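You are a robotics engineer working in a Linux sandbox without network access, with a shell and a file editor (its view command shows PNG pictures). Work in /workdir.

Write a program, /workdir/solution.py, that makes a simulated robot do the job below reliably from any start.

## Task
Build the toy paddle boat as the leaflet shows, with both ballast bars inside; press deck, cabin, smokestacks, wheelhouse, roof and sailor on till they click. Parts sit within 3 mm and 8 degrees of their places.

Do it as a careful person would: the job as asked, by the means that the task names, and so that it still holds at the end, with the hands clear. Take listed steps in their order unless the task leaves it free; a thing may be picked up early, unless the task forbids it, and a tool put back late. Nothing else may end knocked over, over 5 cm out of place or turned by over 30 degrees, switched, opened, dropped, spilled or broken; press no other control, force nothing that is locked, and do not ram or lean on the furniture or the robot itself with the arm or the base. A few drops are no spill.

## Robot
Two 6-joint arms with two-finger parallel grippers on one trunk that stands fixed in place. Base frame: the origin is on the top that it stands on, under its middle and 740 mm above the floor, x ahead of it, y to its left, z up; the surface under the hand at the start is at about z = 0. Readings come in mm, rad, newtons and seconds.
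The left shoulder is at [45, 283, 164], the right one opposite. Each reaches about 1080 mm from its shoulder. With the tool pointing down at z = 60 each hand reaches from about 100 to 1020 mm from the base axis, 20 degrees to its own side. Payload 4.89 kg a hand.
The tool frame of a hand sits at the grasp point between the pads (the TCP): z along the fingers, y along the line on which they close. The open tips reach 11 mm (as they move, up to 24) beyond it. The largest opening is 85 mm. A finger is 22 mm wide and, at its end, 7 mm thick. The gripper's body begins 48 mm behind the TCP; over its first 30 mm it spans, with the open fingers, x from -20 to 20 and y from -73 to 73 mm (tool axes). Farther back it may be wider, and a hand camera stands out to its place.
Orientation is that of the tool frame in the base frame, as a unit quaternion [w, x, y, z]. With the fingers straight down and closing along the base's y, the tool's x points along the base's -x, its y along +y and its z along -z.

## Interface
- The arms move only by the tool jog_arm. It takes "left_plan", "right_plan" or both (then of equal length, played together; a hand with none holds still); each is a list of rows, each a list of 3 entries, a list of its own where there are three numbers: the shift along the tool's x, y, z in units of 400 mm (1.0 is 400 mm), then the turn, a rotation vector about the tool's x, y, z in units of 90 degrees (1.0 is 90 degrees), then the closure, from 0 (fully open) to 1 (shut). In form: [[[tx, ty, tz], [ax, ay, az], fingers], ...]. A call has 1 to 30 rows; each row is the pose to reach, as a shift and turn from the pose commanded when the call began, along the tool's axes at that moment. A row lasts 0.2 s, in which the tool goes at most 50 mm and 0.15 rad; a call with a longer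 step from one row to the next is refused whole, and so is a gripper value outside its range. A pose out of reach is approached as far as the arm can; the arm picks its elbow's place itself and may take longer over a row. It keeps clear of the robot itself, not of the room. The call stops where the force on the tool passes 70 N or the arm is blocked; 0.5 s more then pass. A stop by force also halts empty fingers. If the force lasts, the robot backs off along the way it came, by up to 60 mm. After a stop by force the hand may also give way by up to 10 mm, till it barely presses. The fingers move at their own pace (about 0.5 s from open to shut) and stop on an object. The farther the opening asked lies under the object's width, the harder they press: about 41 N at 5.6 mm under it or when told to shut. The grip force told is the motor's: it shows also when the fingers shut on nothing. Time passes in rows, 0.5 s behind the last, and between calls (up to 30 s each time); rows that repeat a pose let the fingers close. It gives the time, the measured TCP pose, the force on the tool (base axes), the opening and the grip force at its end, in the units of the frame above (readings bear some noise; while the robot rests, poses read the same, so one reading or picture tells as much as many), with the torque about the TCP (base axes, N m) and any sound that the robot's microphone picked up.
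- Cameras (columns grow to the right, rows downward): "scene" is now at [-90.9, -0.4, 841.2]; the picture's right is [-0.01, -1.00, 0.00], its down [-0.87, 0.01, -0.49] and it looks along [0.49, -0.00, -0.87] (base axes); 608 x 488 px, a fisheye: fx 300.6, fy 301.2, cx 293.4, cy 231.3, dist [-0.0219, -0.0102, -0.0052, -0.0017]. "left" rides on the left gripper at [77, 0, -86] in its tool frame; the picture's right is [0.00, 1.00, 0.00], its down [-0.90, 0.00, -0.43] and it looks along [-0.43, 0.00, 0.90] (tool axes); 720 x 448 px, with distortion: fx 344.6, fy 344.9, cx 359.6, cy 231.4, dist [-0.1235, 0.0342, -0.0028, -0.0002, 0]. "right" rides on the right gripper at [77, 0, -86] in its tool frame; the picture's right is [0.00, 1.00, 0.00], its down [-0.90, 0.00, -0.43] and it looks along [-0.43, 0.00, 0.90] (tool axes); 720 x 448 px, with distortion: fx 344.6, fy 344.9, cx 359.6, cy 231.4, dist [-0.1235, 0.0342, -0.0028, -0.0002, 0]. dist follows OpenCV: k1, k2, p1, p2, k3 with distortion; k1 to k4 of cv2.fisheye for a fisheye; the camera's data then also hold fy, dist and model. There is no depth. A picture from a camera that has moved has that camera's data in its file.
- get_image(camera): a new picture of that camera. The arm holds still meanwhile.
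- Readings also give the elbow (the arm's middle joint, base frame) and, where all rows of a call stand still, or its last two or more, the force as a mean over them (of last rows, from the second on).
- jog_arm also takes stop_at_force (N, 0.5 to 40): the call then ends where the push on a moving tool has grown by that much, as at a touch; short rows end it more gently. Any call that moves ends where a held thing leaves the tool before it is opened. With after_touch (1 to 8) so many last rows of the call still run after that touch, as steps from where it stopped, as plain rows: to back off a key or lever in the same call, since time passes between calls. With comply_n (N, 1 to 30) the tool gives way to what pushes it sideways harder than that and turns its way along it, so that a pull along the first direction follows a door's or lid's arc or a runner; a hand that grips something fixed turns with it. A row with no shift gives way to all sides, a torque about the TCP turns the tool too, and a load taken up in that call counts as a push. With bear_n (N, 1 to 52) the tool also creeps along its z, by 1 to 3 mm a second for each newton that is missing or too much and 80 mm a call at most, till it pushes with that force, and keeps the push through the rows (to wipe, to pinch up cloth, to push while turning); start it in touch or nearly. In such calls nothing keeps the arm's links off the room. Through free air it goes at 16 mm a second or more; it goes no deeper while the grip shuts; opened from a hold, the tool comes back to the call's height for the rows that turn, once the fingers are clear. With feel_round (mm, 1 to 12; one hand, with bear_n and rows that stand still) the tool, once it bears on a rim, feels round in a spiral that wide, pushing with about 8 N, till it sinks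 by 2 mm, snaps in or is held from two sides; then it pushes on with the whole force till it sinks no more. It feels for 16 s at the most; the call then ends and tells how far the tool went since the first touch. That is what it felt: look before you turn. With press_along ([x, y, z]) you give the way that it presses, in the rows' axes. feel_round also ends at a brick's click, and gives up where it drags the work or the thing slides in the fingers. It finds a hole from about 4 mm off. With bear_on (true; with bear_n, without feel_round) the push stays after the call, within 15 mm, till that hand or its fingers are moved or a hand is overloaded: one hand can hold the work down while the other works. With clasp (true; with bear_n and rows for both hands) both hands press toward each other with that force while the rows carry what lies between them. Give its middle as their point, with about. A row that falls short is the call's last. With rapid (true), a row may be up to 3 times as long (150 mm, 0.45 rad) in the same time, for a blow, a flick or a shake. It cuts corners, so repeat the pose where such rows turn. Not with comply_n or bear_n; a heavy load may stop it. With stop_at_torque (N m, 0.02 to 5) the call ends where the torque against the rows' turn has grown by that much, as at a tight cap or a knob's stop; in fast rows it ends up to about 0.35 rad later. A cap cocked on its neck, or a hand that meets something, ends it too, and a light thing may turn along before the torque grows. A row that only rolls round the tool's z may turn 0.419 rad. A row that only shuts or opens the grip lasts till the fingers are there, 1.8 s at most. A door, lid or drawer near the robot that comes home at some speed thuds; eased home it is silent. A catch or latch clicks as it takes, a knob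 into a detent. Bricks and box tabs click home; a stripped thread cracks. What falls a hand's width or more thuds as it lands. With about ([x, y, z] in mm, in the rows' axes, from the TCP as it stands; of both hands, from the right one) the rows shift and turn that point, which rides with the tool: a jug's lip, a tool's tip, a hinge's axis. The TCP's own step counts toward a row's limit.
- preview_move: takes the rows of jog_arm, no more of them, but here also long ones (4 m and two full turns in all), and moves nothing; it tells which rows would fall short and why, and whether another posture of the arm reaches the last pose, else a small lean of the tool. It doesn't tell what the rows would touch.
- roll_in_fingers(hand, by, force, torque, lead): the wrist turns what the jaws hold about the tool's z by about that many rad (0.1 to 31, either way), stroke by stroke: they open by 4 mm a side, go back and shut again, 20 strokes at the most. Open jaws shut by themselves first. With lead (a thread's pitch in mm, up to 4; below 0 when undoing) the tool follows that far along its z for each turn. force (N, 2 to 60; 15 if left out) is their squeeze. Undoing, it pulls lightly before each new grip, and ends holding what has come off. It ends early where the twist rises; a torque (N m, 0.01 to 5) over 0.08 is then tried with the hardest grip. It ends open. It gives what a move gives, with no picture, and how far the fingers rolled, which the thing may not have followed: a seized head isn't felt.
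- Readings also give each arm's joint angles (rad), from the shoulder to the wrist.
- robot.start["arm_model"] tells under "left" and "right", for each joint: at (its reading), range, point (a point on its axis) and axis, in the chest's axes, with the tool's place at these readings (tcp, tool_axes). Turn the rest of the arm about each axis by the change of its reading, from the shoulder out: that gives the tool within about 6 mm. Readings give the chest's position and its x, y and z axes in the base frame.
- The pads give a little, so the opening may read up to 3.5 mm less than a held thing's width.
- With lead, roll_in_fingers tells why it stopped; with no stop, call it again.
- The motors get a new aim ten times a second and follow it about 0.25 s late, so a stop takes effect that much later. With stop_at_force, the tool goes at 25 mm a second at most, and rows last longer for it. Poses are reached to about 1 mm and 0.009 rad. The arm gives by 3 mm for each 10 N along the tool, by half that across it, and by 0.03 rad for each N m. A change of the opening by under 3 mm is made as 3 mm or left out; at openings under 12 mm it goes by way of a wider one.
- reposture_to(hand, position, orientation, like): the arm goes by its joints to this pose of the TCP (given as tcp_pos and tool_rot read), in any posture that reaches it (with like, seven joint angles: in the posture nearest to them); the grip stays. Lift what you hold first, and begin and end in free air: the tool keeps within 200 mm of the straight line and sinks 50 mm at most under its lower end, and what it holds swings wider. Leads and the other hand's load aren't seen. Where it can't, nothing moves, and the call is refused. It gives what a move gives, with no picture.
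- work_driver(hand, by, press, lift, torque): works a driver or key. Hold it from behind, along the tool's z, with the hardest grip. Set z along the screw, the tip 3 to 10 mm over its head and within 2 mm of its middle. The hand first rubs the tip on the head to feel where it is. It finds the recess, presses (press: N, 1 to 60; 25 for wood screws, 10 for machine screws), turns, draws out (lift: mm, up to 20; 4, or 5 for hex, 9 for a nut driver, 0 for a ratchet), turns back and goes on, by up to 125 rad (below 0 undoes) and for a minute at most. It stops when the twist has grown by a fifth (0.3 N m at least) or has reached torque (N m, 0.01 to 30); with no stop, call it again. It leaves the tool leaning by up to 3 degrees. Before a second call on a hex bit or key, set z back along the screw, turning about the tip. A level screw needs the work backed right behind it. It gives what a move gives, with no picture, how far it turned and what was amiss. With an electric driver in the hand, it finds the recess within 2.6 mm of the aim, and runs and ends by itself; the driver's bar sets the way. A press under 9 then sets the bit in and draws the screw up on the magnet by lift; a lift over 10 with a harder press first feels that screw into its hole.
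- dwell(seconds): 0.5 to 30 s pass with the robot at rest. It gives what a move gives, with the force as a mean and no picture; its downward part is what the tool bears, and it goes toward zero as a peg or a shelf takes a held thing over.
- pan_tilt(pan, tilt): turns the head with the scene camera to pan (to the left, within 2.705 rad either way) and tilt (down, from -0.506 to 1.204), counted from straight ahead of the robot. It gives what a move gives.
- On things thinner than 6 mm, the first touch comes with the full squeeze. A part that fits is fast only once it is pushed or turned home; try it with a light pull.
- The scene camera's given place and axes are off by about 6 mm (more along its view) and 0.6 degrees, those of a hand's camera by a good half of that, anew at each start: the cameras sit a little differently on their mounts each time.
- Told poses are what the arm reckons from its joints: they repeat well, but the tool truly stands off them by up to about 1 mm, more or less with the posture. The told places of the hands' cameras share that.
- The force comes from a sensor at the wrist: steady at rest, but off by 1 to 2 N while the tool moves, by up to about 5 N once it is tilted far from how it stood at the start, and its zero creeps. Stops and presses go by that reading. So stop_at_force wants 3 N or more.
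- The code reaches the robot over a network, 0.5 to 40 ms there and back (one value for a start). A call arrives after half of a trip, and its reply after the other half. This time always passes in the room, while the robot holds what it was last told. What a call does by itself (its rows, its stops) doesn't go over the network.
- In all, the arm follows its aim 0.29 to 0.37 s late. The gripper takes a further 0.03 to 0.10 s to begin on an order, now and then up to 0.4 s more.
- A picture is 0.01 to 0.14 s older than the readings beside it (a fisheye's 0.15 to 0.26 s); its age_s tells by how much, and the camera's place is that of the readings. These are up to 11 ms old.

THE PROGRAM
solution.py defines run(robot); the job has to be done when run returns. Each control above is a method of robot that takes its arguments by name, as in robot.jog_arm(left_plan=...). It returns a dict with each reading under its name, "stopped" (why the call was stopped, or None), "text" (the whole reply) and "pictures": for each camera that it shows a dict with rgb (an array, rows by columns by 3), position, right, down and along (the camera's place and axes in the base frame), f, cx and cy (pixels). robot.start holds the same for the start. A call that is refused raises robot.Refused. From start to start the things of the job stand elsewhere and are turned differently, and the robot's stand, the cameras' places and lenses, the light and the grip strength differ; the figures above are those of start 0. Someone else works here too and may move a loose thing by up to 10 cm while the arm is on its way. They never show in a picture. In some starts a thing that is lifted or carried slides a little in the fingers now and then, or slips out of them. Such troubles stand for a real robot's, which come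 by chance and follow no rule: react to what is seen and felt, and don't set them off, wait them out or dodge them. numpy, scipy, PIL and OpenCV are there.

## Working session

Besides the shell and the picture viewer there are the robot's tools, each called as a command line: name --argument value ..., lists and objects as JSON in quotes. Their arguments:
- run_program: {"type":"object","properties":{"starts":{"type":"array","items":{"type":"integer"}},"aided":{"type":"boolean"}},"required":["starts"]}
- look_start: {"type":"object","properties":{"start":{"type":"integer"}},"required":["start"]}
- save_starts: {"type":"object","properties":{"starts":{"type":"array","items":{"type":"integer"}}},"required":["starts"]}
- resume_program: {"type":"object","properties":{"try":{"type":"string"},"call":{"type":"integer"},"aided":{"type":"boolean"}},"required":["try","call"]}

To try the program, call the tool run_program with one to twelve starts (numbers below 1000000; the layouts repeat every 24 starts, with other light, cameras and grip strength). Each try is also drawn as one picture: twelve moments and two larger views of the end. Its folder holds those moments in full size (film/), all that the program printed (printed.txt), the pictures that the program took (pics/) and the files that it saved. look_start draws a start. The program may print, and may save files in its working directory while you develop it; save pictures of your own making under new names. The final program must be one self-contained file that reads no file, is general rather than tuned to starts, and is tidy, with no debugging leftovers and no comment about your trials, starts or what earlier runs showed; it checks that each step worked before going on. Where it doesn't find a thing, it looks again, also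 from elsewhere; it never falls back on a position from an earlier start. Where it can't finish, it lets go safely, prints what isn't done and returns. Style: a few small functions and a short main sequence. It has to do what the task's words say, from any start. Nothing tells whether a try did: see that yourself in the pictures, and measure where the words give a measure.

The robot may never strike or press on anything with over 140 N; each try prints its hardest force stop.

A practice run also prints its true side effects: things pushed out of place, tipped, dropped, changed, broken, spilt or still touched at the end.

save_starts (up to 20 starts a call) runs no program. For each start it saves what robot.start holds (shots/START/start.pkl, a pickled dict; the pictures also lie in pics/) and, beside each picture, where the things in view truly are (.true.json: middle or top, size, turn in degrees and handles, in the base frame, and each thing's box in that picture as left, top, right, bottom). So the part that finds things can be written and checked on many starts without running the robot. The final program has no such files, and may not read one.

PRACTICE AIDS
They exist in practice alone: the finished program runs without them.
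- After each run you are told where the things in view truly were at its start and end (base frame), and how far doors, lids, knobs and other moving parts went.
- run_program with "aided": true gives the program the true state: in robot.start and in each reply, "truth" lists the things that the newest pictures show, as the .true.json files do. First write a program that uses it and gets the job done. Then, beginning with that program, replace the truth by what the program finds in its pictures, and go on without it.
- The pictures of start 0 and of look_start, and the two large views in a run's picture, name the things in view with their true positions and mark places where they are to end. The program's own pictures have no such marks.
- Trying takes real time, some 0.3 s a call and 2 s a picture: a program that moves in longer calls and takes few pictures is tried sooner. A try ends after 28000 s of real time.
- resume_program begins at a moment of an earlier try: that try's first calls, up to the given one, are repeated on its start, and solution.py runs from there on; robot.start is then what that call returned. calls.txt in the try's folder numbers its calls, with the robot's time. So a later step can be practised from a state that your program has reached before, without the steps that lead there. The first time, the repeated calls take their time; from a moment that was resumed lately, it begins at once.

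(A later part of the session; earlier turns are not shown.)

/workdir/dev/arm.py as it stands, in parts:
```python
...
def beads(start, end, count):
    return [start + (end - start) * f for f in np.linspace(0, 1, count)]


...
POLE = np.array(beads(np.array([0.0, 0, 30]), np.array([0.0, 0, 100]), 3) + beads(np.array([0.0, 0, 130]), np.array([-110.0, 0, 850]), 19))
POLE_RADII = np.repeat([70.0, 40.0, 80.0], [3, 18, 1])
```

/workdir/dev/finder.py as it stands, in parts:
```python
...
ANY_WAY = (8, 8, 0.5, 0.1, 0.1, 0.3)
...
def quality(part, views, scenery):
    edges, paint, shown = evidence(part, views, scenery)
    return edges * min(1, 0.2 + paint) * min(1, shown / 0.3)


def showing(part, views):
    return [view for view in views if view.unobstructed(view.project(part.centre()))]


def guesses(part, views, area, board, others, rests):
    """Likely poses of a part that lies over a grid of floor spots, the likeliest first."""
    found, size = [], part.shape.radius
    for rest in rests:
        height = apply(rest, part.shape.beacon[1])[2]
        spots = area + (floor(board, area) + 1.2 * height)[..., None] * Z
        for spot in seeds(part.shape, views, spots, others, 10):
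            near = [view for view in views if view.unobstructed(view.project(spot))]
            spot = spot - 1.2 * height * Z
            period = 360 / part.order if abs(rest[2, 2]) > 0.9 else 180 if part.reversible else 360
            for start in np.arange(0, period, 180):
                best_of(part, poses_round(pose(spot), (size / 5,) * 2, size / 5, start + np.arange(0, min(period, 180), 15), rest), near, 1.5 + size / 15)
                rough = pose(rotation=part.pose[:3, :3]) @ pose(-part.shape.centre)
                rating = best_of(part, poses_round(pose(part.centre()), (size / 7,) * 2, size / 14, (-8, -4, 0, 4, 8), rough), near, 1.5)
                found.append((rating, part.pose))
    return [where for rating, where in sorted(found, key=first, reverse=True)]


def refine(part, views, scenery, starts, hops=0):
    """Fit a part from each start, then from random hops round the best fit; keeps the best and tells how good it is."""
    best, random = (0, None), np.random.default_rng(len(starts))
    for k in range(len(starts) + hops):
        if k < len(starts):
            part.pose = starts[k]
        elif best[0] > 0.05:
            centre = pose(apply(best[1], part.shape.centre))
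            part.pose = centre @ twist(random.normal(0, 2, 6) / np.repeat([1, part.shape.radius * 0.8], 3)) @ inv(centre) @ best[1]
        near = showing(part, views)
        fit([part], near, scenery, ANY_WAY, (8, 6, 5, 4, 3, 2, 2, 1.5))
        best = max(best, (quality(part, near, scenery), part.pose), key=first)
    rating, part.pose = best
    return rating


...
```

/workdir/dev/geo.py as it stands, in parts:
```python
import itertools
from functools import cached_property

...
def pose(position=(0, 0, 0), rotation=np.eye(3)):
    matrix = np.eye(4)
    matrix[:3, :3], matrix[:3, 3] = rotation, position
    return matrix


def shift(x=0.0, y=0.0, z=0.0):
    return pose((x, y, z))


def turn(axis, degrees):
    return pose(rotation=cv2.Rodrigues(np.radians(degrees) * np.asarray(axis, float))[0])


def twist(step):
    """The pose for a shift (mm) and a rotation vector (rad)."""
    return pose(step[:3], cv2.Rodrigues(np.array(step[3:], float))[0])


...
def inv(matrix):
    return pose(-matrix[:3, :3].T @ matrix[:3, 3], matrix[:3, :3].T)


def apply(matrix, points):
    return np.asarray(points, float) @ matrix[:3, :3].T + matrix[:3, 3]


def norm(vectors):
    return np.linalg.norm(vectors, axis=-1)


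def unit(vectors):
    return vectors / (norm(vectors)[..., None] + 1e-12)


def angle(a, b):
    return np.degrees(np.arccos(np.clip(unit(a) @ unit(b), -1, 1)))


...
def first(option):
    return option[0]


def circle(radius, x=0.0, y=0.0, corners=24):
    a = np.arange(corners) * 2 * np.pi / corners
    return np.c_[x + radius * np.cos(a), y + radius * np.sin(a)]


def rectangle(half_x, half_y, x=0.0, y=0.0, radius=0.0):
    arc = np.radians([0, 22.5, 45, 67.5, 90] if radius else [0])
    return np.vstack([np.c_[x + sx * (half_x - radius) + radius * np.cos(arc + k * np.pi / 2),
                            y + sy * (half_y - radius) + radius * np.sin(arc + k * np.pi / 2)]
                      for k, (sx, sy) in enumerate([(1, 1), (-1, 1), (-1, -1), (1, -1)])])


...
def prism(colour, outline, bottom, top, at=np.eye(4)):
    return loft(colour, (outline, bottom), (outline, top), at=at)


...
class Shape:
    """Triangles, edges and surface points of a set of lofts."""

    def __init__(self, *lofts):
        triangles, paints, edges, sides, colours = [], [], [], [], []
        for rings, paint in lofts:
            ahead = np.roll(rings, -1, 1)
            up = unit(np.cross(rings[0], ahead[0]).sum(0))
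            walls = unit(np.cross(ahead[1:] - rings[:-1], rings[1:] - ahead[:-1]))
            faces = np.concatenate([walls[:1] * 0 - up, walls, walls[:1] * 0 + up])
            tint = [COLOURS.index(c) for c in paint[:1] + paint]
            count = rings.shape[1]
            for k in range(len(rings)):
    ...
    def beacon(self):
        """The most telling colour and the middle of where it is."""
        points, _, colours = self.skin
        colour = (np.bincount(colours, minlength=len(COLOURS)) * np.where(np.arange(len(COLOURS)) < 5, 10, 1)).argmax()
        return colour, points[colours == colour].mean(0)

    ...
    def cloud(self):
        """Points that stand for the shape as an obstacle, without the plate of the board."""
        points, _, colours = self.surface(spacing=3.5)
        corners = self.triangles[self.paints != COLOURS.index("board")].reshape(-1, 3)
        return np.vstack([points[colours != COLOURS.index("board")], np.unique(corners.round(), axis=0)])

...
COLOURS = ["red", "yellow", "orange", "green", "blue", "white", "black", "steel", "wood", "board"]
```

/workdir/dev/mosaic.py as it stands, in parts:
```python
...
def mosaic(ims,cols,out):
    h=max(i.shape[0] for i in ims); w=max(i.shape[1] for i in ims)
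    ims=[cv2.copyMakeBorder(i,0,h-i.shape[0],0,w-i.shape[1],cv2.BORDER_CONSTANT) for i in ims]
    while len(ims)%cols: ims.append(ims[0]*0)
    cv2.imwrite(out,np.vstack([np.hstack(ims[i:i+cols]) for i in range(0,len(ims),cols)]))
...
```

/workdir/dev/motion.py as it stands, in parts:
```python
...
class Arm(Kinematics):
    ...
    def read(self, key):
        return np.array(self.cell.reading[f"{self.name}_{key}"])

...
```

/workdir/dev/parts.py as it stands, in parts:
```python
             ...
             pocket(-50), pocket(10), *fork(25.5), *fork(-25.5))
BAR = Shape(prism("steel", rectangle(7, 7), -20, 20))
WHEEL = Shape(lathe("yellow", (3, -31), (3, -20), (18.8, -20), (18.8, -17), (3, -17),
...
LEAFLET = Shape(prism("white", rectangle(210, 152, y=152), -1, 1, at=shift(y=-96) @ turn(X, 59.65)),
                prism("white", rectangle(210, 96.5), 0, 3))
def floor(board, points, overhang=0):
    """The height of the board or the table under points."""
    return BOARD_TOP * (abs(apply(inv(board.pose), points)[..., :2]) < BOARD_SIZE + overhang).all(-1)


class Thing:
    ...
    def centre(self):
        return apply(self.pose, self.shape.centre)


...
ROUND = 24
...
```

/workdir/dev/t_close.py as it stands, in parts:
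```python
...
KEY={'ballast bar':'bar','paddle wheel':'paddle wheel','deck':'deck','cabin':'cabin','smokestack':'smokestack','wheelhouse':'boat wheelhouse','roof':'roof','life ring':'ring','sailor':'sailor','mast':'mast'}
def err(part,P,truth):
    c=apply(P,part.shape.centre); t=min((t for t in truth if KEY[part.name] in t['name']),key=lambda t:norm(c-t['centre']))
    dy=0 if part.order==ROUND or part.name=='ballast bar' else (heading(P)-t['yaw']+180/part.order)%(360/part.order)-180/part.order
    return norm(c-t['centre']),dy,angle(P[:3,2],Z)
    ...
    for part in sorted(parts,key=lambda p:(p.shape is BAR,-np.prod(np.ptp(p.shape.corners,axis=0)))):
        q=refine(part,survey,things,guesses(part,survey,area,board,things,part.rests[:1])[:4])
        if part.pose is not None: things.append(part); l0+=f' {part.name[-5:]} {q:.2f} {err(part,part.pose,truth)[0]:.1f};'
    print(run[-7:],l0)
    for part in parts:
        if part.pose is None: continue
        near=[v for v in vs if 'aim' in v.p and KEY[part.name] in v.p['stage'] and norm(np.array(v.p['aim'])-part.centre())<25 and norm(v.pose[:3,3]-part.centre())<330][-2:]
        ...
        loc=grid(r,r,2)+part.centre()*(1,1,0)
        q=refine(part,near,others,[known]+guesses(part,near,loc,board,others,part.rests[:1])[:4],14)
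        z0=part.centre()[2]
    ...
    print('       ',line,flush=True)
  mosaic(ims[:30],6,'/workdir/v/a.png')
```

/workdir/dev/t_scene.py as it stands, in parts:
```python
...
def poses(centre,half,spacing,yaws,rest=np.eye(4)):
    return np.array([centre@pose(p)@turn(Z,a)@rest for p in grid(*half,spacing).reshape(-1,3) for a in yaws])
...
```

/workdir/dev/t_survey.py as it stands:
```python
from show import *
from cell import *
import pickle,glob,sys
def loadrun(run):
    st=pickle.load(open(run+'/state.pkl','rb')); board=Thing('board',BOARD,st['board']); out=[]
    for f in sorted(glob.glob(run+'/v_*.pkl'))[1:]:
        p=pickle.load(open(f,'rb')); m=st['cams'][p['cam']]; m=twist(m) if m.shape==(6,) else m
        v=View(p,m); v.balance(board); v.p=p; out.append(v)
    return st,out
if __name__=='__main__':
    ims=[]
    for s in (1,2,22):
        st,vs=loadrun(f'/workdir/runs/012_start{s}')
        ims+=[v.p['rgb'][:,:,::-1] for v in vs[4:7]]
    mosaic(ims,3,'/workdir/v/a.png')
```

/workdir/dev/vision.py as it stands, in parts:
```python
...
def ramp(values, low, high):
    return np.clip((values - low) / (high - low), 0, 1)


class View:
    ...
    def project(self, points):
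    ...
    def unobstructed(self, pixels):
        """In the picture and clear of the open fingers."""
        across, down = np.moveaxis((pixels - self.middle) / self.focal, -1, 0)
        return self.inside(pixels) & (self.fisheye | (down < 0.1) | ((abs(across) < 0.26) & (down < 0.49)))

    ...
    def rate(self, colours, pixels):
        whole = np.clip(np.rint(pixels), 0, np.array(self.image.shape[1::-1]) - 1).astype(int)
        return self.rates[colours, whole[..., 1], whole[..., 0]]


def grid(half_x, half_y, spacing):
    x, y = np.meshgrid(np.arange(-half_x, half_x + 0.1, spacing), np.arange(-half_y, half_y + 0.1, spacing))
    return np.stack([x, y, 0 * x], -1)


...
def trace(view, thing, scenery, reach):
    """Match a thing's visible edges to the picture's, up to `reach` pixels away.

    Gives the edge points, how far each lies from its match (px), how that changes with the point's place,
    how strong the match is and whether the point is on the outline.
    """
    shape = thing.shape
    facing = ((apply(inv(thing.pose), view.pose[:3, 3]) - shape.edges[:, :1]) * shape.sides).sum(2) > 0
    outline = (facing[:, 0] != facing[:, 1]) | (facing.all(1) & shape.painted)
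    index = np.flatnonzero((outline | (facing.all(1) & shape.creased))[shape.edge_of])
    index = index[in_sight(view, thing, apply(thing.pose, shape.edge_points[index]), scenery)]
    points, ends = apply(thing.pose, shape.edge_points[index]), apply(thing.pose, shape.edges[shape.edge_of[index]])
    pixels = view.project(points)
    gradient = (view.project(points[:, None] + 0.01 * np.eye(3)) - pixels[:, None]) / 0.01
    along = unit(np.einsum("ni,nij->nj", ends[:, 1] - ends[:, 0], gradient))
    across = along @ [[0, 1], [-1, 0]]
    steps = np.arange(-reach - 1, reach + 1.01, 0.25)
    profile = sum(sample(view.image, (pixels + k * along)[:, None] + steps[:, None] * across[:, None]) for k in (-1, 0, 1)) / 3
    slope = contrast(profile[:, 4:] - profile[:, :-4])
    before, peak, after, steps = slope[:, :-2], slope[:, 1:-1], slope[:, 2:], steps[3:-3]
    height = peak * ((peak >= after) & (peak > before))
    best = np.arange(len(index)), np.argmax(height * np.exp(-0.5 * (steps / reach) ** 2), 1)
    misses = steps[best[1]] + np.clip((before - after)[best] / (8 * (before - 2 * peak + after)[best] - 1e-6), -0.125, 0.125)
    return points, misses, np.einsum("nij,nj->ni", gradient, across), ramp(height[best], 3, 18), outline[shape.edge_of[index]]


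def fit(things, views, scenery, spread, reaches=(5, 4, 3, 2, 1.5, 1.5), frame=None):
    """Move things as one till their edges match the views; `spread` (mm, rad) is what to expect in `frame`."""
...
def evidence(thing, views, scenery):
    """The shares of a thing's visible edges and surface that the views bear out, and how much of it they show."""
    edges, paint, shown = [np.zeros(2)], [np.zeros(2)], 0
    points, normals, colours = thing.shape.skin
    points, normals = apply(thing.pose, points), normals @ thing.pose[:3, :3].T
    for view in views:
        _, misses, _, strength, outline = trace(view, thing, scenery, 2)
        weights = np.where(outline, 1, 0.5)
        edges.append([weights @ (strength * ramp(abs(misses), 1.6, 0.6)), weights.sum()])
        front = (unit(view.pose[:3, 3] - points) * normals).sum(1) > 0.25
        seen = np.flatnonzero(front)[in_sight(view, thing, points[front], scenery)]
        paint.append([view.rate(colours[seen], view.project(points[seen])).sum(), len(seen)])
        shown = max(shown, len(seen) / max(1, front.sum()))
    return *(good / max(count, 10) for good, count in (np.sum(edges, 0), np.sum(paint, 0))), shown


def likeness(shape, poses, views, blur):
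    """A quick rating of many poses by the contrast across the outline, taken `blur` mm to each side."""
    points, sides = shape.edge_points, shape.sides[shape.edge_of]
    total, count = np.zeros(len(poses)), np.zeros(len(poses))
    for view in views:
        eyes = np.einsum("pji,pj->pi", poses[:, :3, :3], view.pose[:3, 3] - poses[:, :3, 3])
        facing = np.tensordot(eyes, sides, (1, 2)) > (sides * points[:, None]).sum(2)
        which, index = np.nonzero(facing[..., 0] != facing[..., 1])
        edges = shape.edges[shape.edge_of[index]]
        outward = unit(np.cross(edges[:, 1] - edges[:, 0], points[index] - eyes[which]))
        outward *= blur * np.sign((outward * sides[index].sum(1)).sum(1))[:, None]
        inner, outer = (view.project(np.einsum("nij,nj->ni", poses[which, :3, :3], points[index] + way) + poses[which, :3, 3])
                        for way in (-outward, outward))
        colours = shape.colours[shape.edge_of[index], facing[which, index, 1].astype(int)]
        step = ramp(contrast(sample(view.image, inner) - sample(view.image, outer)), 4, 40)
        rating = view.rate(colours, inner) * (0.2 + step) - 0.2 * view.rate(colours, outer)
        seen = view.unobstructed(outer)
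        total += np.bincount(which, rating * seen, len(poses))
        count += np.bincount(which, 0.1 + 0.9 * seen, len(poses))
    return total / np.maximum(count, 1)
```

View /workdir/v/a.png

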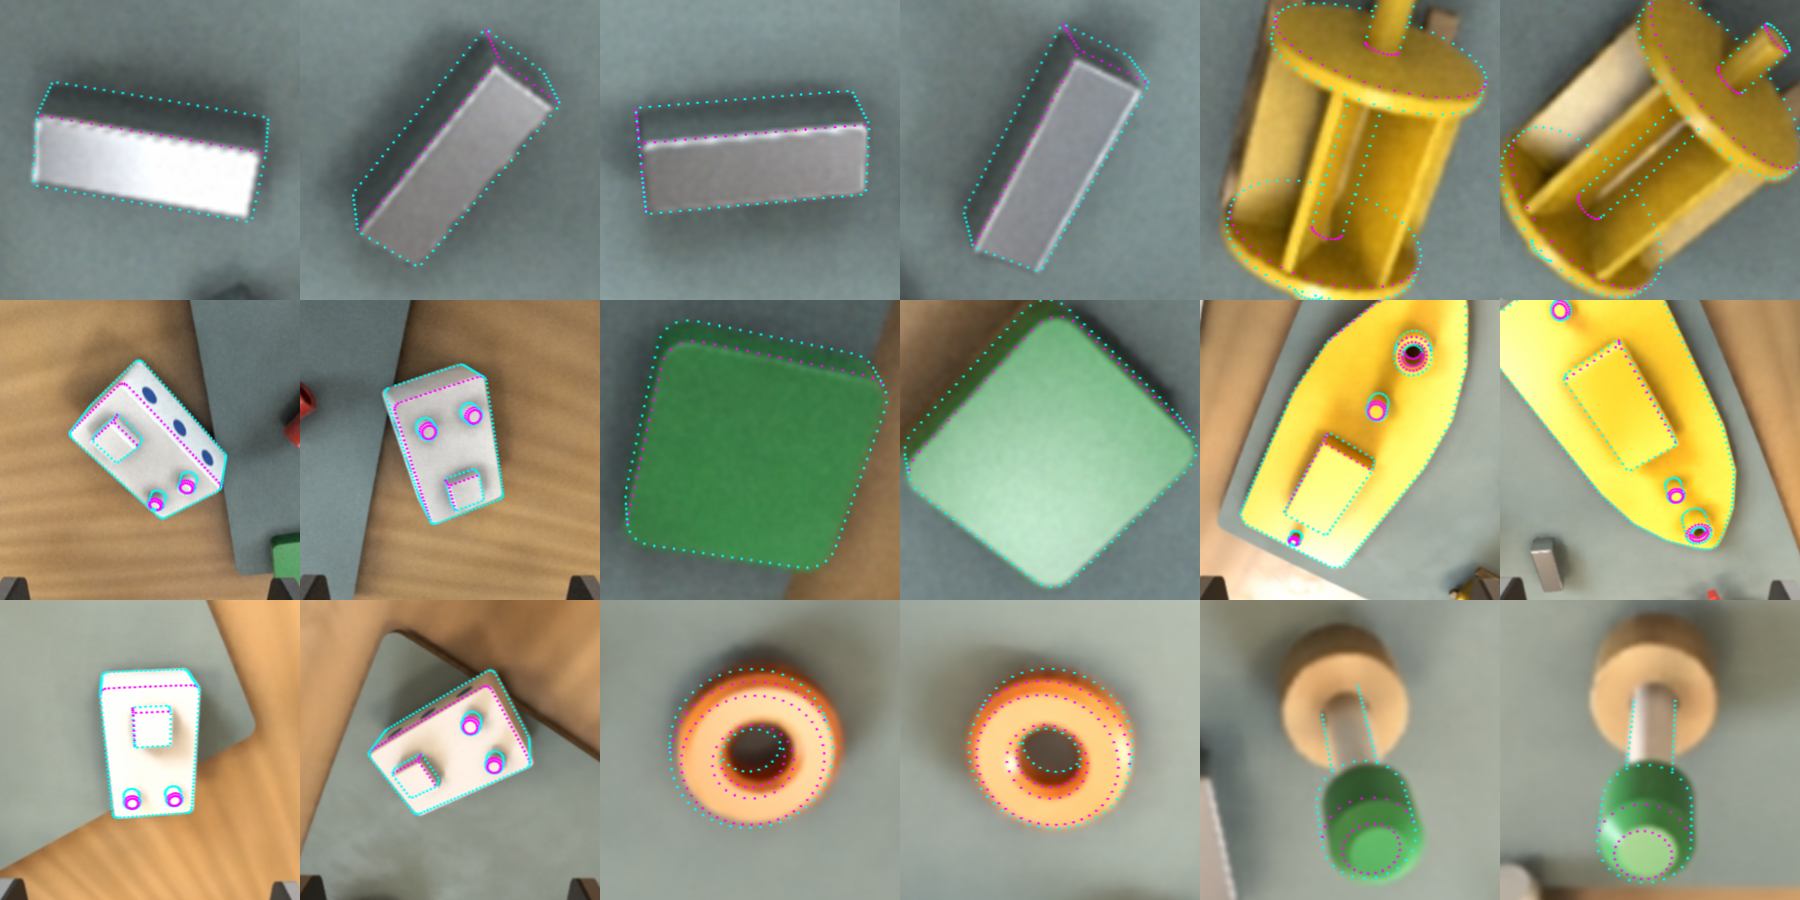

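```bash
cd /workdir/dev; python - <<'EOF'
s=open('geo.py').read()
s=s.replace('''    """Triangles, edges and surface points of a set of lofts."""

    def __init__(self, *lofts):
''','''    """Triangles, edges and surface points of a set of lofts. Of a `shiny` one, pictures only show the top reliably."""

    def __init__(self, *lofts, shiny=False):
        self.shiny = shiny
''')
s=s.replace('''        corners = self.triangles[self.paints != COLOURS.index("board")].reshape(-1, 3)
        return np.vstack([points[colours != COLOURS.index("board")], np.unique(corners.round(), axis=0)])''',
'''        rims = self.edge_points[(self.creased & (self.colours[:, 0] != COLOURS.index("board")))[self.edge_of]]
        return np.vstack([points[colours != COLOURS.index("board")], rims])''')
open('geo.py','w').write(s)
s=open('parts.py').read()
s=s.replace('BAR = Shape(prism("steel", rectangle(7, 7), -20, 20))','BAR = Shape(prism("steel", rectangle(7, 7), -20, 20), shiny=True)')
open('parts.py','w').write(s)
s=open('vision.py').read()
s=s.replace('''    index = np.flatnonzero((outline | (facing.all(1) & shape.creased))[shape.edge_of])
''','''    visible = outline | (facing.all(1) & shape.creased)
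    if shape.shiny:
        outline = visible = (facing & (shape.sides @ thing.pose[2, :3] > 0.6)).any(1)
    index = np.flatnonzero(visible[shape.edge_of])
''')
s=s.replace('''        front = (unit(view.pose[:3, 3] - points) * normals).sum(1) > 0.25
''','''        front = ((unit(view.pose[:3, 3] - points) * normals).sum(1) > 0.25) & (normals[:, 2] > (0.6 if thing.shape.shiny else -2))
''')
open('vision.py','w').write(s)
s=open('finder.py').read()
s=s.replace('''def refine(part, views, scenery, starts, hops=0):''','''def sunk(part, board):
    """How deep a part's pose lies in the board or the table."""
    points = apply(part.pose, part.shape.cloud)
    return (floor(board, points, overhang=-3) - points[:, 2]).max()


def refine(part, views, board, scenery, starts, hops=0):''')
s=s.replace('''        near = showing(part, views)
        fit([part], near, scenery, ANY_WAY, (8, 6, 5, 4, 3, 2, 2, 1.5))
        best = max(best, (quality(part, near, scenery), part.pose), key=first)''','''        else:
            break
        fit([part], showing(part, views), scenery, ANY_WAY, (8, 6, 5, 4, 3, 2, 2, 1.5))
        rating = quality(part, showing(part, views), scenery) * ramp(sunk(part, board), 9, 4)
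        best = max(best, (rating, part.pose), key=first)''')
open('finder.py','w').write(s)
s=open('t_close.py').read()
s=s.replace('refine(part,survey,things,','refine(part,survey,board,things,').replace('refine(part,near,others,','refine(part,near,board,others,')
s=s.replace("guesses(part,survey,area,board,things,part.rests[:1])[:4]","guesses(part,survey,area,board,things,part.rests[:1])[:8]")
s=s.replace("    for part in parts:\n","    for part in parts[:2]:\n")
s=s.replace("  mosaic(ims[:30],6,'/workdir/v/a.png')","")
open('t_close.py','w').write(s)
EOF
time python t_close.py ../runs/012_start{4,1,2,10,18,22}
```

```text
_start4  deck 0.67 1.7; cabin 0.68 0.3; wheel 0.57 1.2; house 0.61 2.6; roof 0.03 337.7; mast 0.71 0.8; ailor 0.84 1.2; stack 0.90 0.9; stack 0.82 0.5;  ring 0.74 1.0; t bar 0.86 1.2; t bar 0.84 0.8;
         t bar 0.70>0.70 1.0 t3.3 z0.0 (1s); t bar 0.80>0.80 0.6 t3.8 z0.0 (1s);
_start1  deck 0.84 0.9; cabin 0.85 1.7; wheel 0.73 1.7; house 0.72 1.6; roof 0.96 1.5; mast 0.77 1.3; ailor 0.88 0.9; stack 0.98 1.4; stack 0.93 1.8;  ring 0.67 0.7; t bar 0.94 2.0; t bar 0.93 2.2;
         t bar 0.84>0.72 1.1 t0.0 z-0.7 (1s); t bar 0.74>0.56 0.4 t0.0 z-1.7 (1s);
_start2  deck 0.85 1.6; cabin 0.65 4.8; wheel 0.71 0.5; house 0.65 1.6; roof 0.85 2.9; mast 0.44 4.4; ailor 0.68 0.6; stack 0.84 2.7; stack 0.81 1.9;  ring 0.70 0.7; t bar 0.94 0.6; t bar 0.86 1.3;
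         t bar 0.69>0.60 0.4 t0.0 z-0.7 (1s); t bar 0.83>0.82 1.1 t0.0 z-0.2 (1s);
start10  deck 0.35 4.0; cabin 0.65 2.9; wheel 0.45 6.6; house 0.10 15.9; roof 0.90 2.9; mast 0.40 7.4; ailor 0.30 9.0; stack 0.48 5.7; stack 0.32 152.1;  ring 0.30 6.2; t bar 0.55 3.4; t bar 0.54 1.3;
         t bar 0.72>0.72 2.2 t2.7 z0.0 (1s); t bar 0.84>0.85 3.0 t0.2 z0.0 (1s);
start18  deck 0.77 1.2; cabin 0.32 7.3; wheel 0.62 1.8; house 0.18 183.6; roof 0.78 1.9; mast 0.66 6.0; ailor 0.42 181.7; stack 0.85 2.3; stack 0.78 0.6;  ring 0.64 1.7; t bar 0.80 2.7; t bar 0.71 1.7;
         t bar 0.73>0.73 1.6 t1.0 z0.0 (1s); t bar 0.71>0.71 1.1 t1.7 z0.0 (1s);
start22  deck 0.75 1.7; cabin 0.81 1.8; wheel 0.76 1.9; house 0.40 7.0; roof 0.84 2.1; mast 0.75 1.9; ailor 0.79 1.6; stack 0.94 1.3; stack 0.92 2.2;  ring 0.76 1.5; t bar 0.39 390.3; t bar 0.38 177.0;
         t bar noviews; t bar noviews;
real	1m23.598s
user	1m51.144s
sys	0m1.522s
```

```bash
cd /workdir/dev; python - <<'EOF'
from t_close import *
ims=[]
for s in (22,10):
    st,vs=loadrun(f'../runs/012_start{s}'); truth=TR(s)
    survey=[v for v in vs if v.p['stage']=='survey'][-3:]
    for v in survey:
        im=v.p['rgb'][:,:,::-1].copy(); r=cv2.cvtColor(np.uint8(v.rates[COLOURS.index('steel')]*255),cv2.COLOR_GRAY2BGR)
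        for t in truth:
            if 'bar' in t['name']:
                c=tuple(v.project(np.array(t['centre'],float)).astype(int).tolist())
                cv2.circle(im,c,30,(255,0,255),1); cv2.circle(r,c,30,(255,0,255),1)
        ims+=[im,r]
mosaic(ims[:6],2,'/workdir/v/a.png')
EOF
```

```text
(no output)
```

View /workdir/v/a.png

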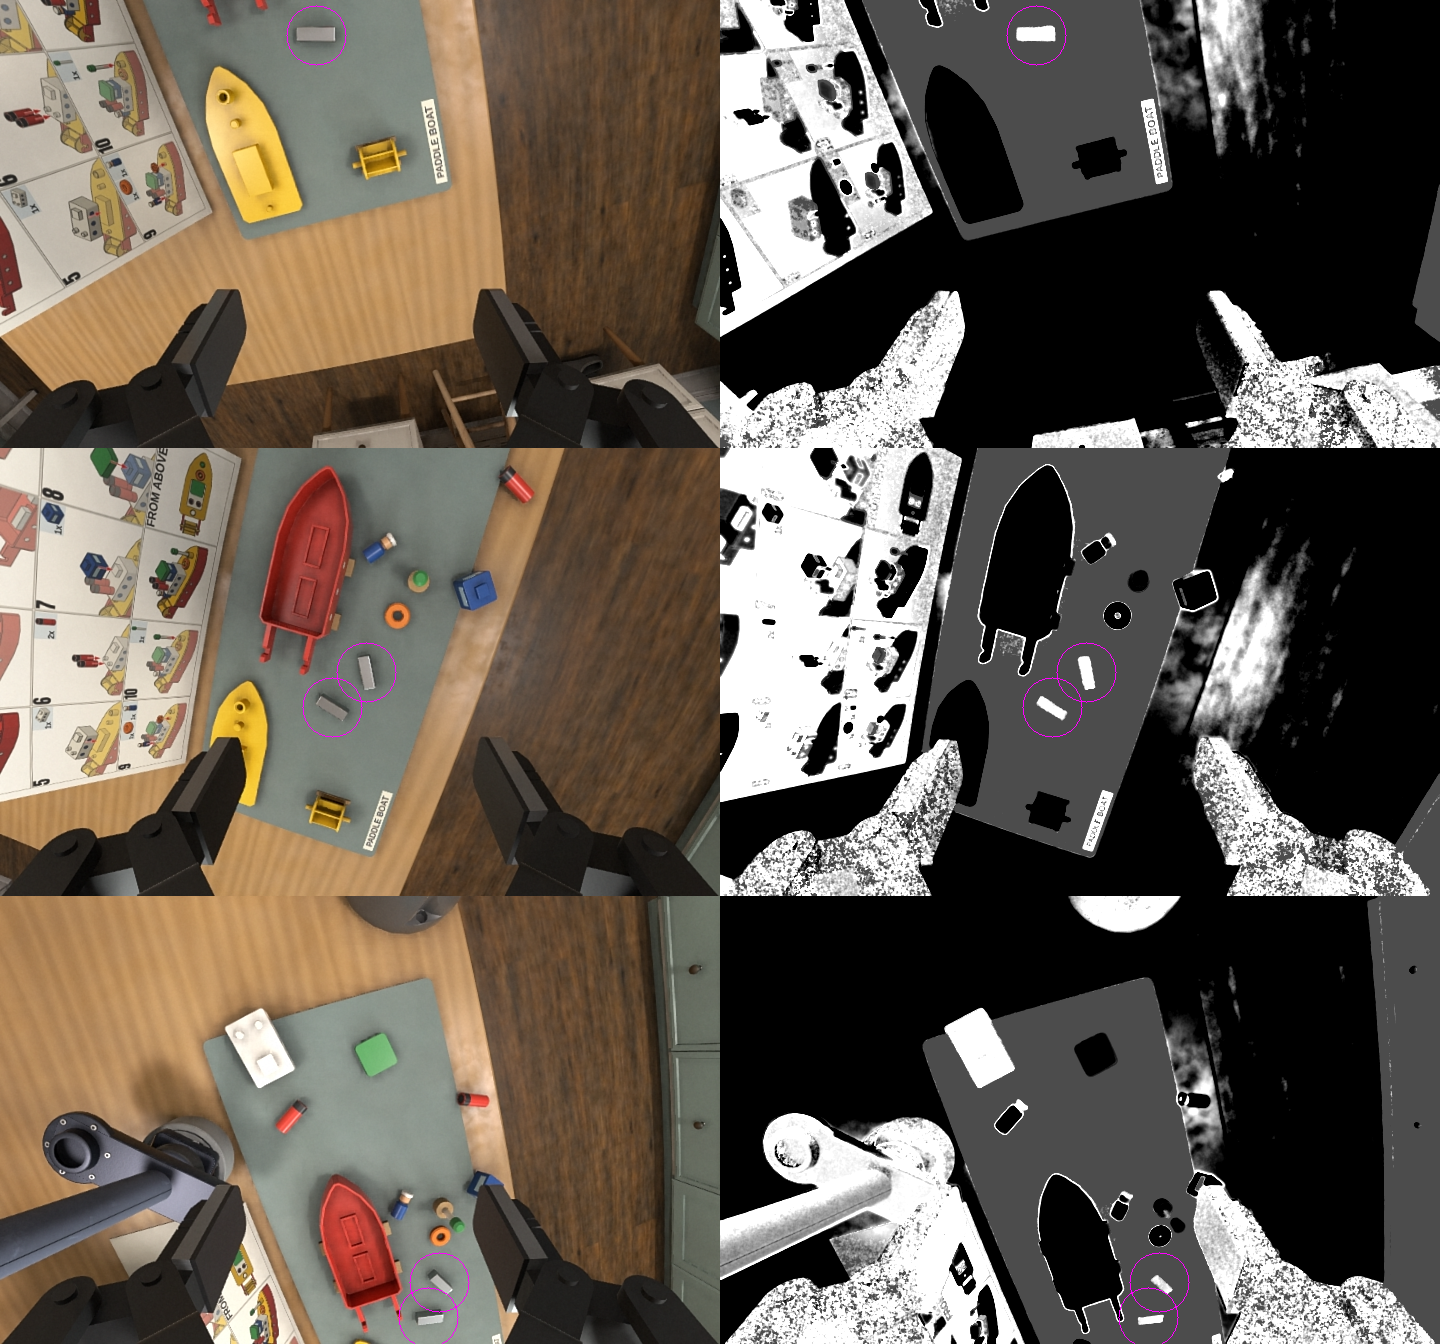

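```bash
cd /workdir/dev; python - <<'EOF'
s=open('vision.py').read()
s=s.replace('''        which, index = np.nonzero(facing[..., 0] != facing[..., 1])
''','''        if shape.shiny:
            facing &= np.tensordot(poses[:, 2, :3], sides, (1, 2)) > 0.6
        which, index = np.nonzero(facing[..., 0] != facing[..., 1])
''')
s=s.replace('''        outward *= blur * np.sign((outward * sides[index].sum(1)).sum(1))[:, None]
''','''        behind = sides[index, facing[which, index, 0].astype(int)] if shape.shiny else sides[index].sum(1)
        outward *= blur * np.sign((outward * behind).sum(1))[:, None]
''')
open('vision.py','w').write(s)
s=open('finder.py').read()
i=s.index('def sunk('); j=s.index('def refine(')
s=s[:i]+s[j:]
s=s.replace('def refine(part, views, board, scenery,','def refine(part, views, scenery,')
s=s.replace('''        rating = quality(part, showing(part, views), scenery) * ramp(sunk(part, board), 9, 4)
        best = max(best, (rating, part.pose), key=first)''','''        best = max(best, (quality(part, showing(part, views), scenery), part.pose), key=first)''')
s=s.replace("others, 10):","others, 16):")
s=s.replace('''        spots = area + (floor(board, area) + 1.2 * height)[..., None] * Z
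''','''        spots = area + (floor(board, area) + 1.2 * height)[..., None] * Z
''')
s=s.replace('''                found.append((rating, part.pose))
''','''                if part.centre()[2] > floor(board, part.centre(), overhang=-10):
                    found.append((rating, part.pose))
''')
open('finder.py','w').write(s)
s=open('t_close.py').read()
s=s.replace('refine(part,survey,board,things,','refine(part,survey,things,').replace('refine(part,near,board,others,','refine(part,near,others,').replace('[:8]','[:5]')
open('t_close.py','w').write(s)
EOF
time python t_close.py ../runs/012_start{4,1,2,10,18,22}
python - <<'EOF'
from t_close import *
ims=[]
for run in ('012_start22','011_start12','012_start4'):
    st,vs=loadrun(f'../runs/{run}')
    vs=sorted(vs,key=lambda v:norm(v.project(np.array([0,0,90.]))-(360,170)) if apply(inv(v.pose),[0,0,90])[2]>50 else 1e9)[:2]
    for v in vs:
        im=v.p['rgb'][:,:,::-1].copy()
        for c,r in zip(POLE,POLE_RADII):
            d=c-v.pose[:3,3]; a=unit(np.cross(d,X)); b=unit(np.cross(d,a)); t=np.linspace(0,6.28,40)[:,None]
            P=c+r*(np.cos(t)*a+np.sin(t)*b)
            if apply(inv(v.pose),P)[:,2].min()>60 and c[2]<300: cv2.polylines(im,[np.int32(v.project(P))],True,(0,255,255),1)
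        ims.append(im)
mosaic(ims,2,'/workdir/v/a.png')
EOF
```

```text
_start4  deck 0.67 1.7; cabin 0.68 0.3; wheel 0.57 1.2; house 0.61 2.6; roof 0.66 7.3; mast 0.73 0.9; ailor 0.80 1.2; stack 0.90 0.9; stack 0.82 0.5;  ring 0.74 1.0; t bar 0.92 128.2; t bar 0.92 128.2;
         t bar noviews; t bar noviews;
_start1  deck 0.84 0.9; cabin 0.85 1.7; wheel 0.73 1.7; house 0.72 1.6; roof 0.96 1.5; mast 0.77 1.3; ailor 0.88 0.9; stack 0.98 1.4; stack 0.93 1.8;  ring 0.67 0.7; t bar 0.94 2.0; t bar 0.93 2.2;
         t bar 0.84>0.72 1.1 t0.0 z-0.7 (1s); t bar 0.74>0.57 0.4 t0.0 z-1.7 (1s);
_start2  deck 0.85 1.6; cabin 0.65 4.8; wheel 0.71 0.5; house 0.65 1.6; roof 0.85 2.9; mast 0.44 4.4; ailor 0.68 0.6; stack 0.84 2.7; stack 0.81 1.9;  ring 0.70 0.7; t bar 0.94 0.6; t bar 0.86 1.3;
         t bar 0.69>0.60 0.4 t0.0 z-0.7 (1s); t bar 0.83>0.82 1.1 t0.0 z-0.2 (1s);
start10  deck 0.35 4.0; cabin 0.65 2.9; wheel 0.45 6.6; house 0.12 182.5; roof 0.90 2.9; mast 0.40 7.4; ailor 0.33 200.7; stack 0.94 10.7; stack 0.48 5.7;  ring 0.36 6.2; t bar 0.76 188.5; t bar 0.64 169.0;
         t bar noviews; t bar noviews;
start18  deck 0.77 1.2; cabin 0.67 7.3; wheel 0.62 1.8; house 0.75 5.5; roof 0.78 1.9; mast 0.66 6.0; ailor 0.86 1.3; stack 0.85 2.3; stack 0.78 0.6;  ring 0.64 1.7; t bar 0.80 2.8; t bar 0.68 4.1;
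         t bar 0.73>0.73 1.7 t1.1 z0.0 (1s); t bar 0.72>0.64 0.2 t0.0 z0.2 (1s);
start22  deck 0.75 1.7; cabin 0.81 1.8; wheel 0.76 1.9; house 0.75 7.0; roof 0.84 2.1; mast 0.75 1.9; ailor 0.79 1.6; stack 0.94 1.3; stack 0.92 2.2;  ring 0.76 1.5; t bar 0.97 2.4; t bar 0.84 3.2;
         t bar 0.73>0.73 0.9 t0.5 z0.0 (1s); t bar 0.73>0.73 1.7 t1.4 z0.0 (1s);
real	1m19.769s
user	1m47.391s
sys	0m1.571s
```

View /workdir/v/a.png

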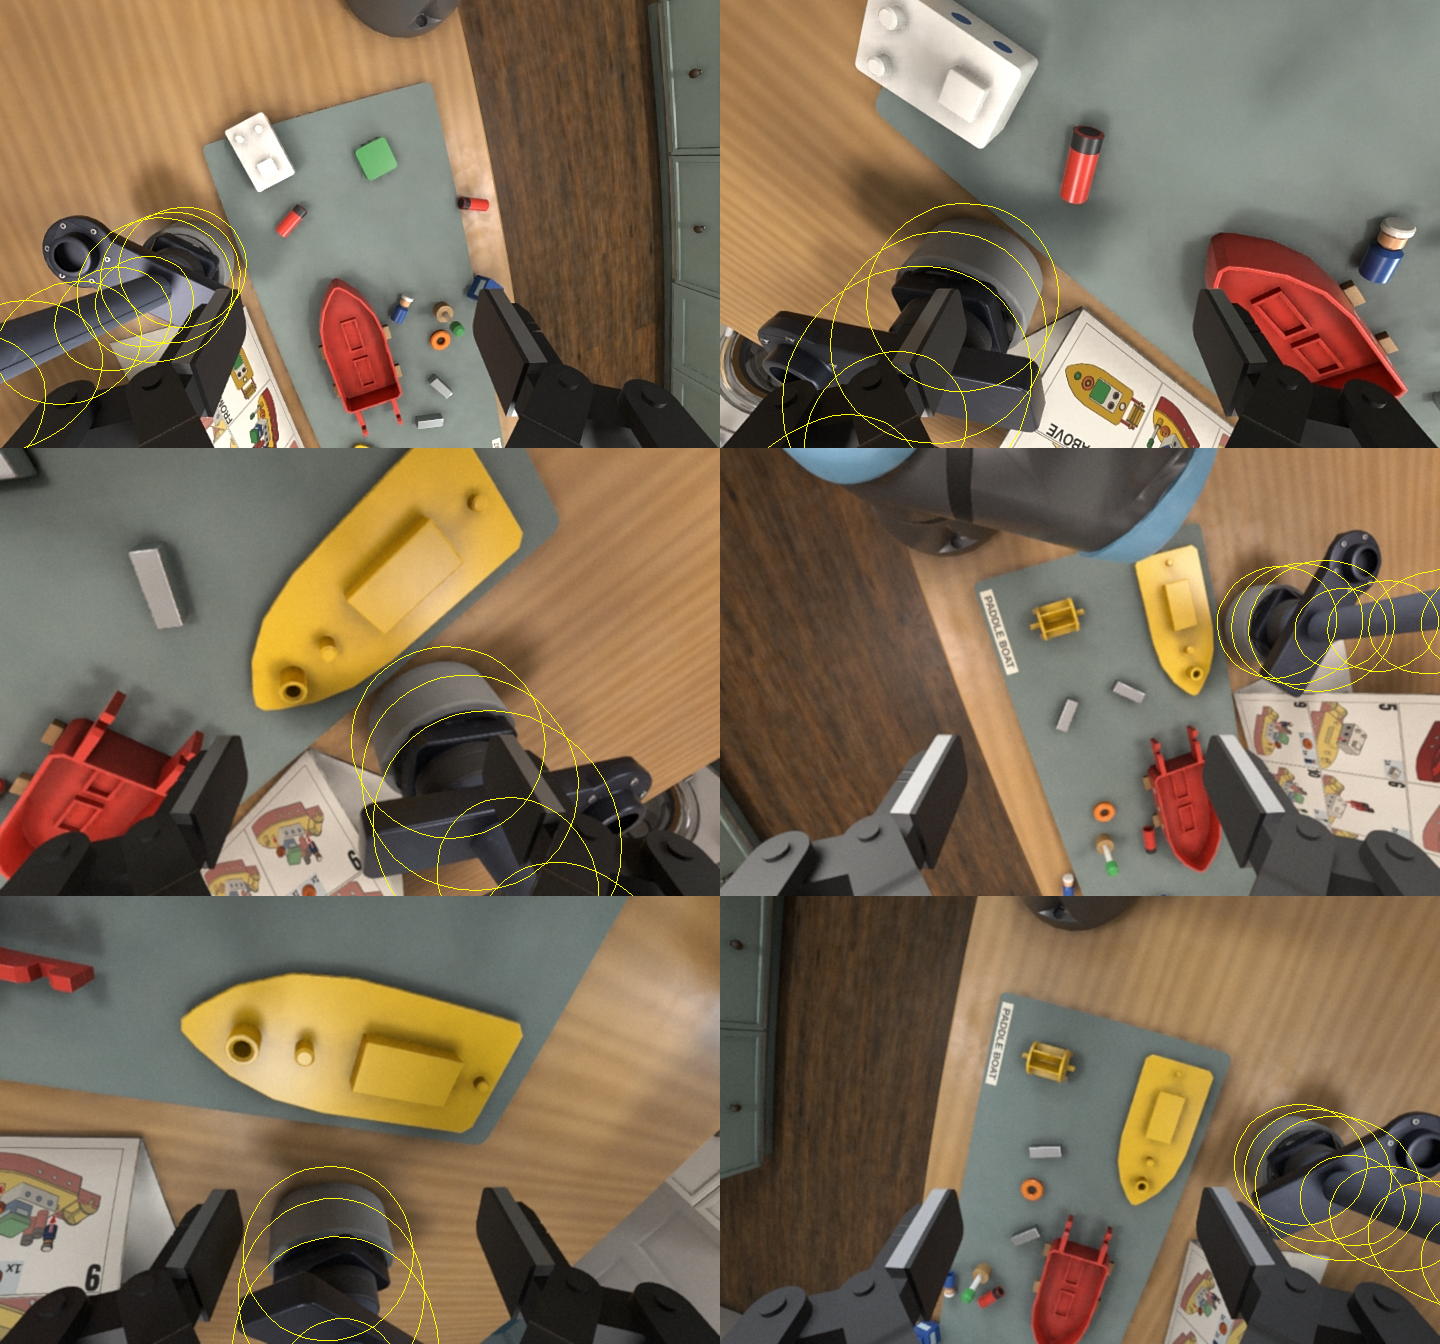

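```bash
cd /workdir/dev; python - <<'EOF'
s=open('arm.py').read()
i=s.index('POLE = ')
s=s[:i]+'''POLE = np.array([(0, 0, 30), (0, 0, 65), (0, 0, 100), (-55, -70, 130), *beads(130 * Z, 850 * Z - 110 * X, 19)])
POLE_RADII = np.repeat([70.0, 55, 40, 80], [3, 1, 18, 1])
'''
open('arm.py','w').write(s)
s=open('geo.py').read()
s=s.replace("import itertools\n","import copy\nimport itertools\n")
s=s.replace('''def circle(radius''','''def cheapest(bounds, rate):
    """The least of the (cost, option) pairs rate(k), whose costs are at least bounds[k]."""
    best = np.inf, None
    for k in np.argsort(bounds):
        if bounds[k] >= best[0]:
            break
        best = min(best, rate(k), key=first)
    return best


def circle(radius''')
open('geo.py','w').write(s)
EOF
cat > finder.py <<'EOF'
from vision import *

# ---------------------------------------------------------------- finding things

ON_THE_LEVEL = (20, 20, 0.01, 1e-4, 1e-4, 0.2)
ANY_WAY = (8, 8, 0.5, 0.1, 0.1, 0.3)


def poses_round(frame, half_size, spacing, yaws, rest=np.eye(4)):
    spots = np.array([frame @ pose(spot) for spot in grid(*half_size, spacing).reshape(-1, 3)])
    return (spots[:, None] @ np.array([turn(Z, yaw) @ rest for yaw in yaws])).reshape(-1, 4, 4)


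def best_of(thing, poses, views, blur):
    ratings = likeness(thing.shape, poses, views, blur)
    thing.pose = poses[ratings.argmax()]
    return ratings.max()


def unclaimed(view, things, colour):
    """A copy of the view that shows a colour only where none of the things accounts for it."""
    claimed = np.zeros(view.image.shape[:2], np.uint8)
    alike = [COLOURS.index(c) for c in ("white", "black", "steel")] if colour >= COLOURS.index("white") else [colour]
    for thing in things:
        triangles = apply(thing.pose, thing.shape.triangles)
        ahead = (apply(inv(view.pose), triangles)[..., 2] > 20).all(1)
        claims = np.isin(thing.shape.paints, alike) | (thing.shape is LEAFLET)
        for claim in (False, True) if claimed.any() else (True,):
            for corners in view.project(triangles[ahead & (claims == claim)]):
                cv2.fillConvexPoly(claimed, np.int32(np.rint(corners)), int(claim))
    view = copy.copy(view)
    view.rates = view.rates.copy()
    view.rates[colour] *= 1 - cv2.dilate(claimed, np.ones((5, 5)))
    return view


def seeds(shape, views, spots, count):
    """The spots of a grid round which the views show most of a shape's telling colour."""
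    total, seen = 0, 0
    for view in views:
        pixels = view.project(spots)
        clear = view.unobstructed(pixels)
        total, seen = total + view.rate(shape.beacon[0], pixels) * clear, seen + clear
    blur = 0.25 * shape.radius / norm(spots[0, 1, :2] - spots[0, 0, :2])
    rates = cv2.GaussianBlur(np.float32(total / np.maximum(seen, 1)), (0, 0), blur)
    rates -= cv2.morphologyEx(rates, cv2.MORPH_OPEN, np.ones((int(10 * blur),) * 2))
    peaks = np.flatnonzero((rates >= cv2.dilate(rates, np.ones((7, 7)))) & (rates > 0.1))
    chosen = []
    for spot in spots.reshape(-1, 3)[peaks[np.argsort(-rates.flat[peaks])]]:
        if len(chosen) < count and all(norm(spot - known) > shape.radius for known in chosen):
            chosen.append(spot)
    return chosen


def showing(thing, views):
    return [view for view in views if view.unobstructed(view.project(thing.centre()))]


def quality(thing, views, scenery):
    edges, paint, shown = evidence(thing, views, scenery)
    return edges * min(1, 0.2 + paint) * min(1, shown / 0.3)


def guesses(part, views, area, rests):
    """Likely poses of a part that lies on a grid of spots, the likeliest first."""
    found, size, probe = [], part.shape.radius, Thing(part.name, part.shape)
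    for rest in rests:
        lift = 1.2 * apply(rest, part.shape.beacon[1])[2] * Z
        period = 360 / part.order if abs(rest[2, 2]) > 0.9 else 180 if part.reversible else 360
        for spot in seeds(part.shape, views, area + lift, 16):
            near = [view for view in views if view.unobstructed(view.project(spot))]
            for start in np.arange(0, period, 180):
                yaws = start + np.arange(0, min(period, 180), 15)
                best_of(probe, poses_round(pose(spot - lift), (size / 5,) * 2, size / 5, yaws, rest), near, 1.5 + size / 15)
                rough = pose(rotation=probe.pose[:3, :3]) @ pose(-part.shape.centre)
                finer = poses_round(pose(probe.centre()), (size / 7,) * 2, size / 14, (-8, -4, 0, 4, 8), rough)
                found.append((best_of(probe, finer, near, 1.5), probe.pose))
    return [where for _, where in sorted(found, key=first, reverse=True)]


def find(part, views, areas, scenery, rests, hops=0):
    """Fit a part where it was, where the views suggest, and at random hops from the best fit; tells how good that is."""
    others = [thing for thing in scenery if thing is not part]
    views = [unclaimed(view, others, part.shape.beacon[0]) for view in views]
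    starts = [part.pose] * (part.pose is not None)
    for area in areas:
        starts += guesses(part, views, area, rests)[:3 + 2 * len(rests)]
    best, random = (0, None), np.random.default_rng(0)
    for k in range(len(starts) + hops):
        if k < len(starts):
            part.pose = starts[k]
        elif best[0] > 0.05:
            centre = pose(apply(best[1], part.shape.centre))
            hop = twist(random.normal(0, 2, 6) / np.repeat([1, 0.8 * part.shape.radius], 3))
            part.pose = centre @ hop @ inv(centre) @ best[1]
        else:
            break
        fit([part], showing(part, views), others, ANY_WAY, (8, 6, 5, 4, 3, 2, 2, 1.5))
        best = max(best, (quality(part, showing(part, views), others), part.pose), key=first)
    rating, part.pose = best
    return rating


def settle(part, views, board, scenery):
    """Lay a part that was fitted nearly level exactly on the floor under it, if the views bear that out."""
    if part.order == ROUND and abs(part.pose[2, 2]) < 0.8:
        part.pose = part.pose @ turn(Z, np.degrees(np.arctan2(-part.pose[2, 0], part.pose[2, 1])))
    free, rating, centre = part.pose, quality(part, views, scenery), pose(part.centre())
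    axis = free[:3, np.argmax(abs(free[2, :3]))]
    axis = axis * np.sign(axis[2])
    level = centre @ turn(unit(np.cross(axis, Z)), angle(axis, Z)) @ inv(centre) @ free
    gap = apply(level, part.shape.corners)[:, 2].min() - floor(board, part.centre())
    if angle(axis, Z) < 6 and abs(gap) < 4:
        part.pose = shift(z=-gap) @ level
        fit([part], views, scenery, (3, 3, 0.01, 1e-4, 1e-4, 0.1), (4, 3, 2, 1.5, 1.5))
        if quality(part, views, scenery) < 0.45 * rating:
            part.pose = free
EOF
python - <<'EOF'
s=open('/workdir/dev/t_close.py').read()
s=s.replace("q=refine(part,survey,things,guesses(part,survey,area,board,things,part.rests[:1])[:5])","q=find(part,survey,[ground(board,area)],things,part.rests[:1])")
s=s.replace("q=refine(part,near,others,[known]+guesses(part,near,loc,board,others,part.rests[:1])[:4],14)","q=find(part,near,[ground(board,loc)],others,part.rests[:1],14)")
s=s.replace("def err(","def ground(board,a): return a*(1,1,0)+floor(board,a)[...,None]*Z\ndef err(")
open('/workdir/dev/t_close.py','w').write(s)
EOF
time python t_close.py ../runs/012_start{4,10,18,22}
```

```text
_start4  deck 0.68 1.7; cabin 0.68 0.3; wheel 0.57 1.3; house 0.61 2.6; roof 0.66 7.3; mast 0.73 1.1; ailor 0.80 1.2; stack 0.90 0.9; stack 0.82 0.5;  ring 0.74 1.0; t bar 0.85 1.2; t bar 0.84 0.9;
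         t bar 0.70>0.70 1.0 t3.2 z0.0 (1s); t bar 0.80>0.80 0.6 t3.6 z0.0 (1s);
start10  deck 0.35 4.0; cabin 0.65 2.9; wheel 0.46 6.6; house 0.12 182.7; roof 0.90 2.9; mast 0.40 7.1; ailor 0.34 200.7; stack 0.94 10.6; stack 0.49 5.6;  ring 0.38 147.8; t bar 0.64 169.0; t bar 0.56 188.4;
         t bar noviews; t bar noviews;
start18  deck 0.77 1.2; cabin 0.67 7.3; wheel 0.61 1.9; house 0.75 5.5; roof 0.78 1.9; mast 0.64 5.4; ailor 0.86 1.3; stack 0.85 2.3; stack 0.78 0.8;  ring 0.64 1.7; t bar 0.80 2.8; t bar 0.68 4.1;
         t bar 0.73>0.73 1.7 t1.1 z0.0 (1s); t bar 0.72>0.65 0.1 t0.0 z0.2 (1s);
start22  deck 0.75 1.7; cabin 0.81 1.8; wheel 0.76 2.0; house 0.74 7.0; roof 0.85 2.1; mast 0.74 1.8; ailor 0.79 1.7; stack 0.94 1.3; stack 0.92 2.2;  ring 0.77 1.4; t bar 0.97 2.4; t bar 0.84 3.2;
         t bar 0.72>0.72 0.9 t0.3 z0.0 (1s); t bar 0.73>0.36 0.2 t0.0 z-1.5 (1s);
real	0m47.685s
user	1m2.477s
sys	0m1.458s
```

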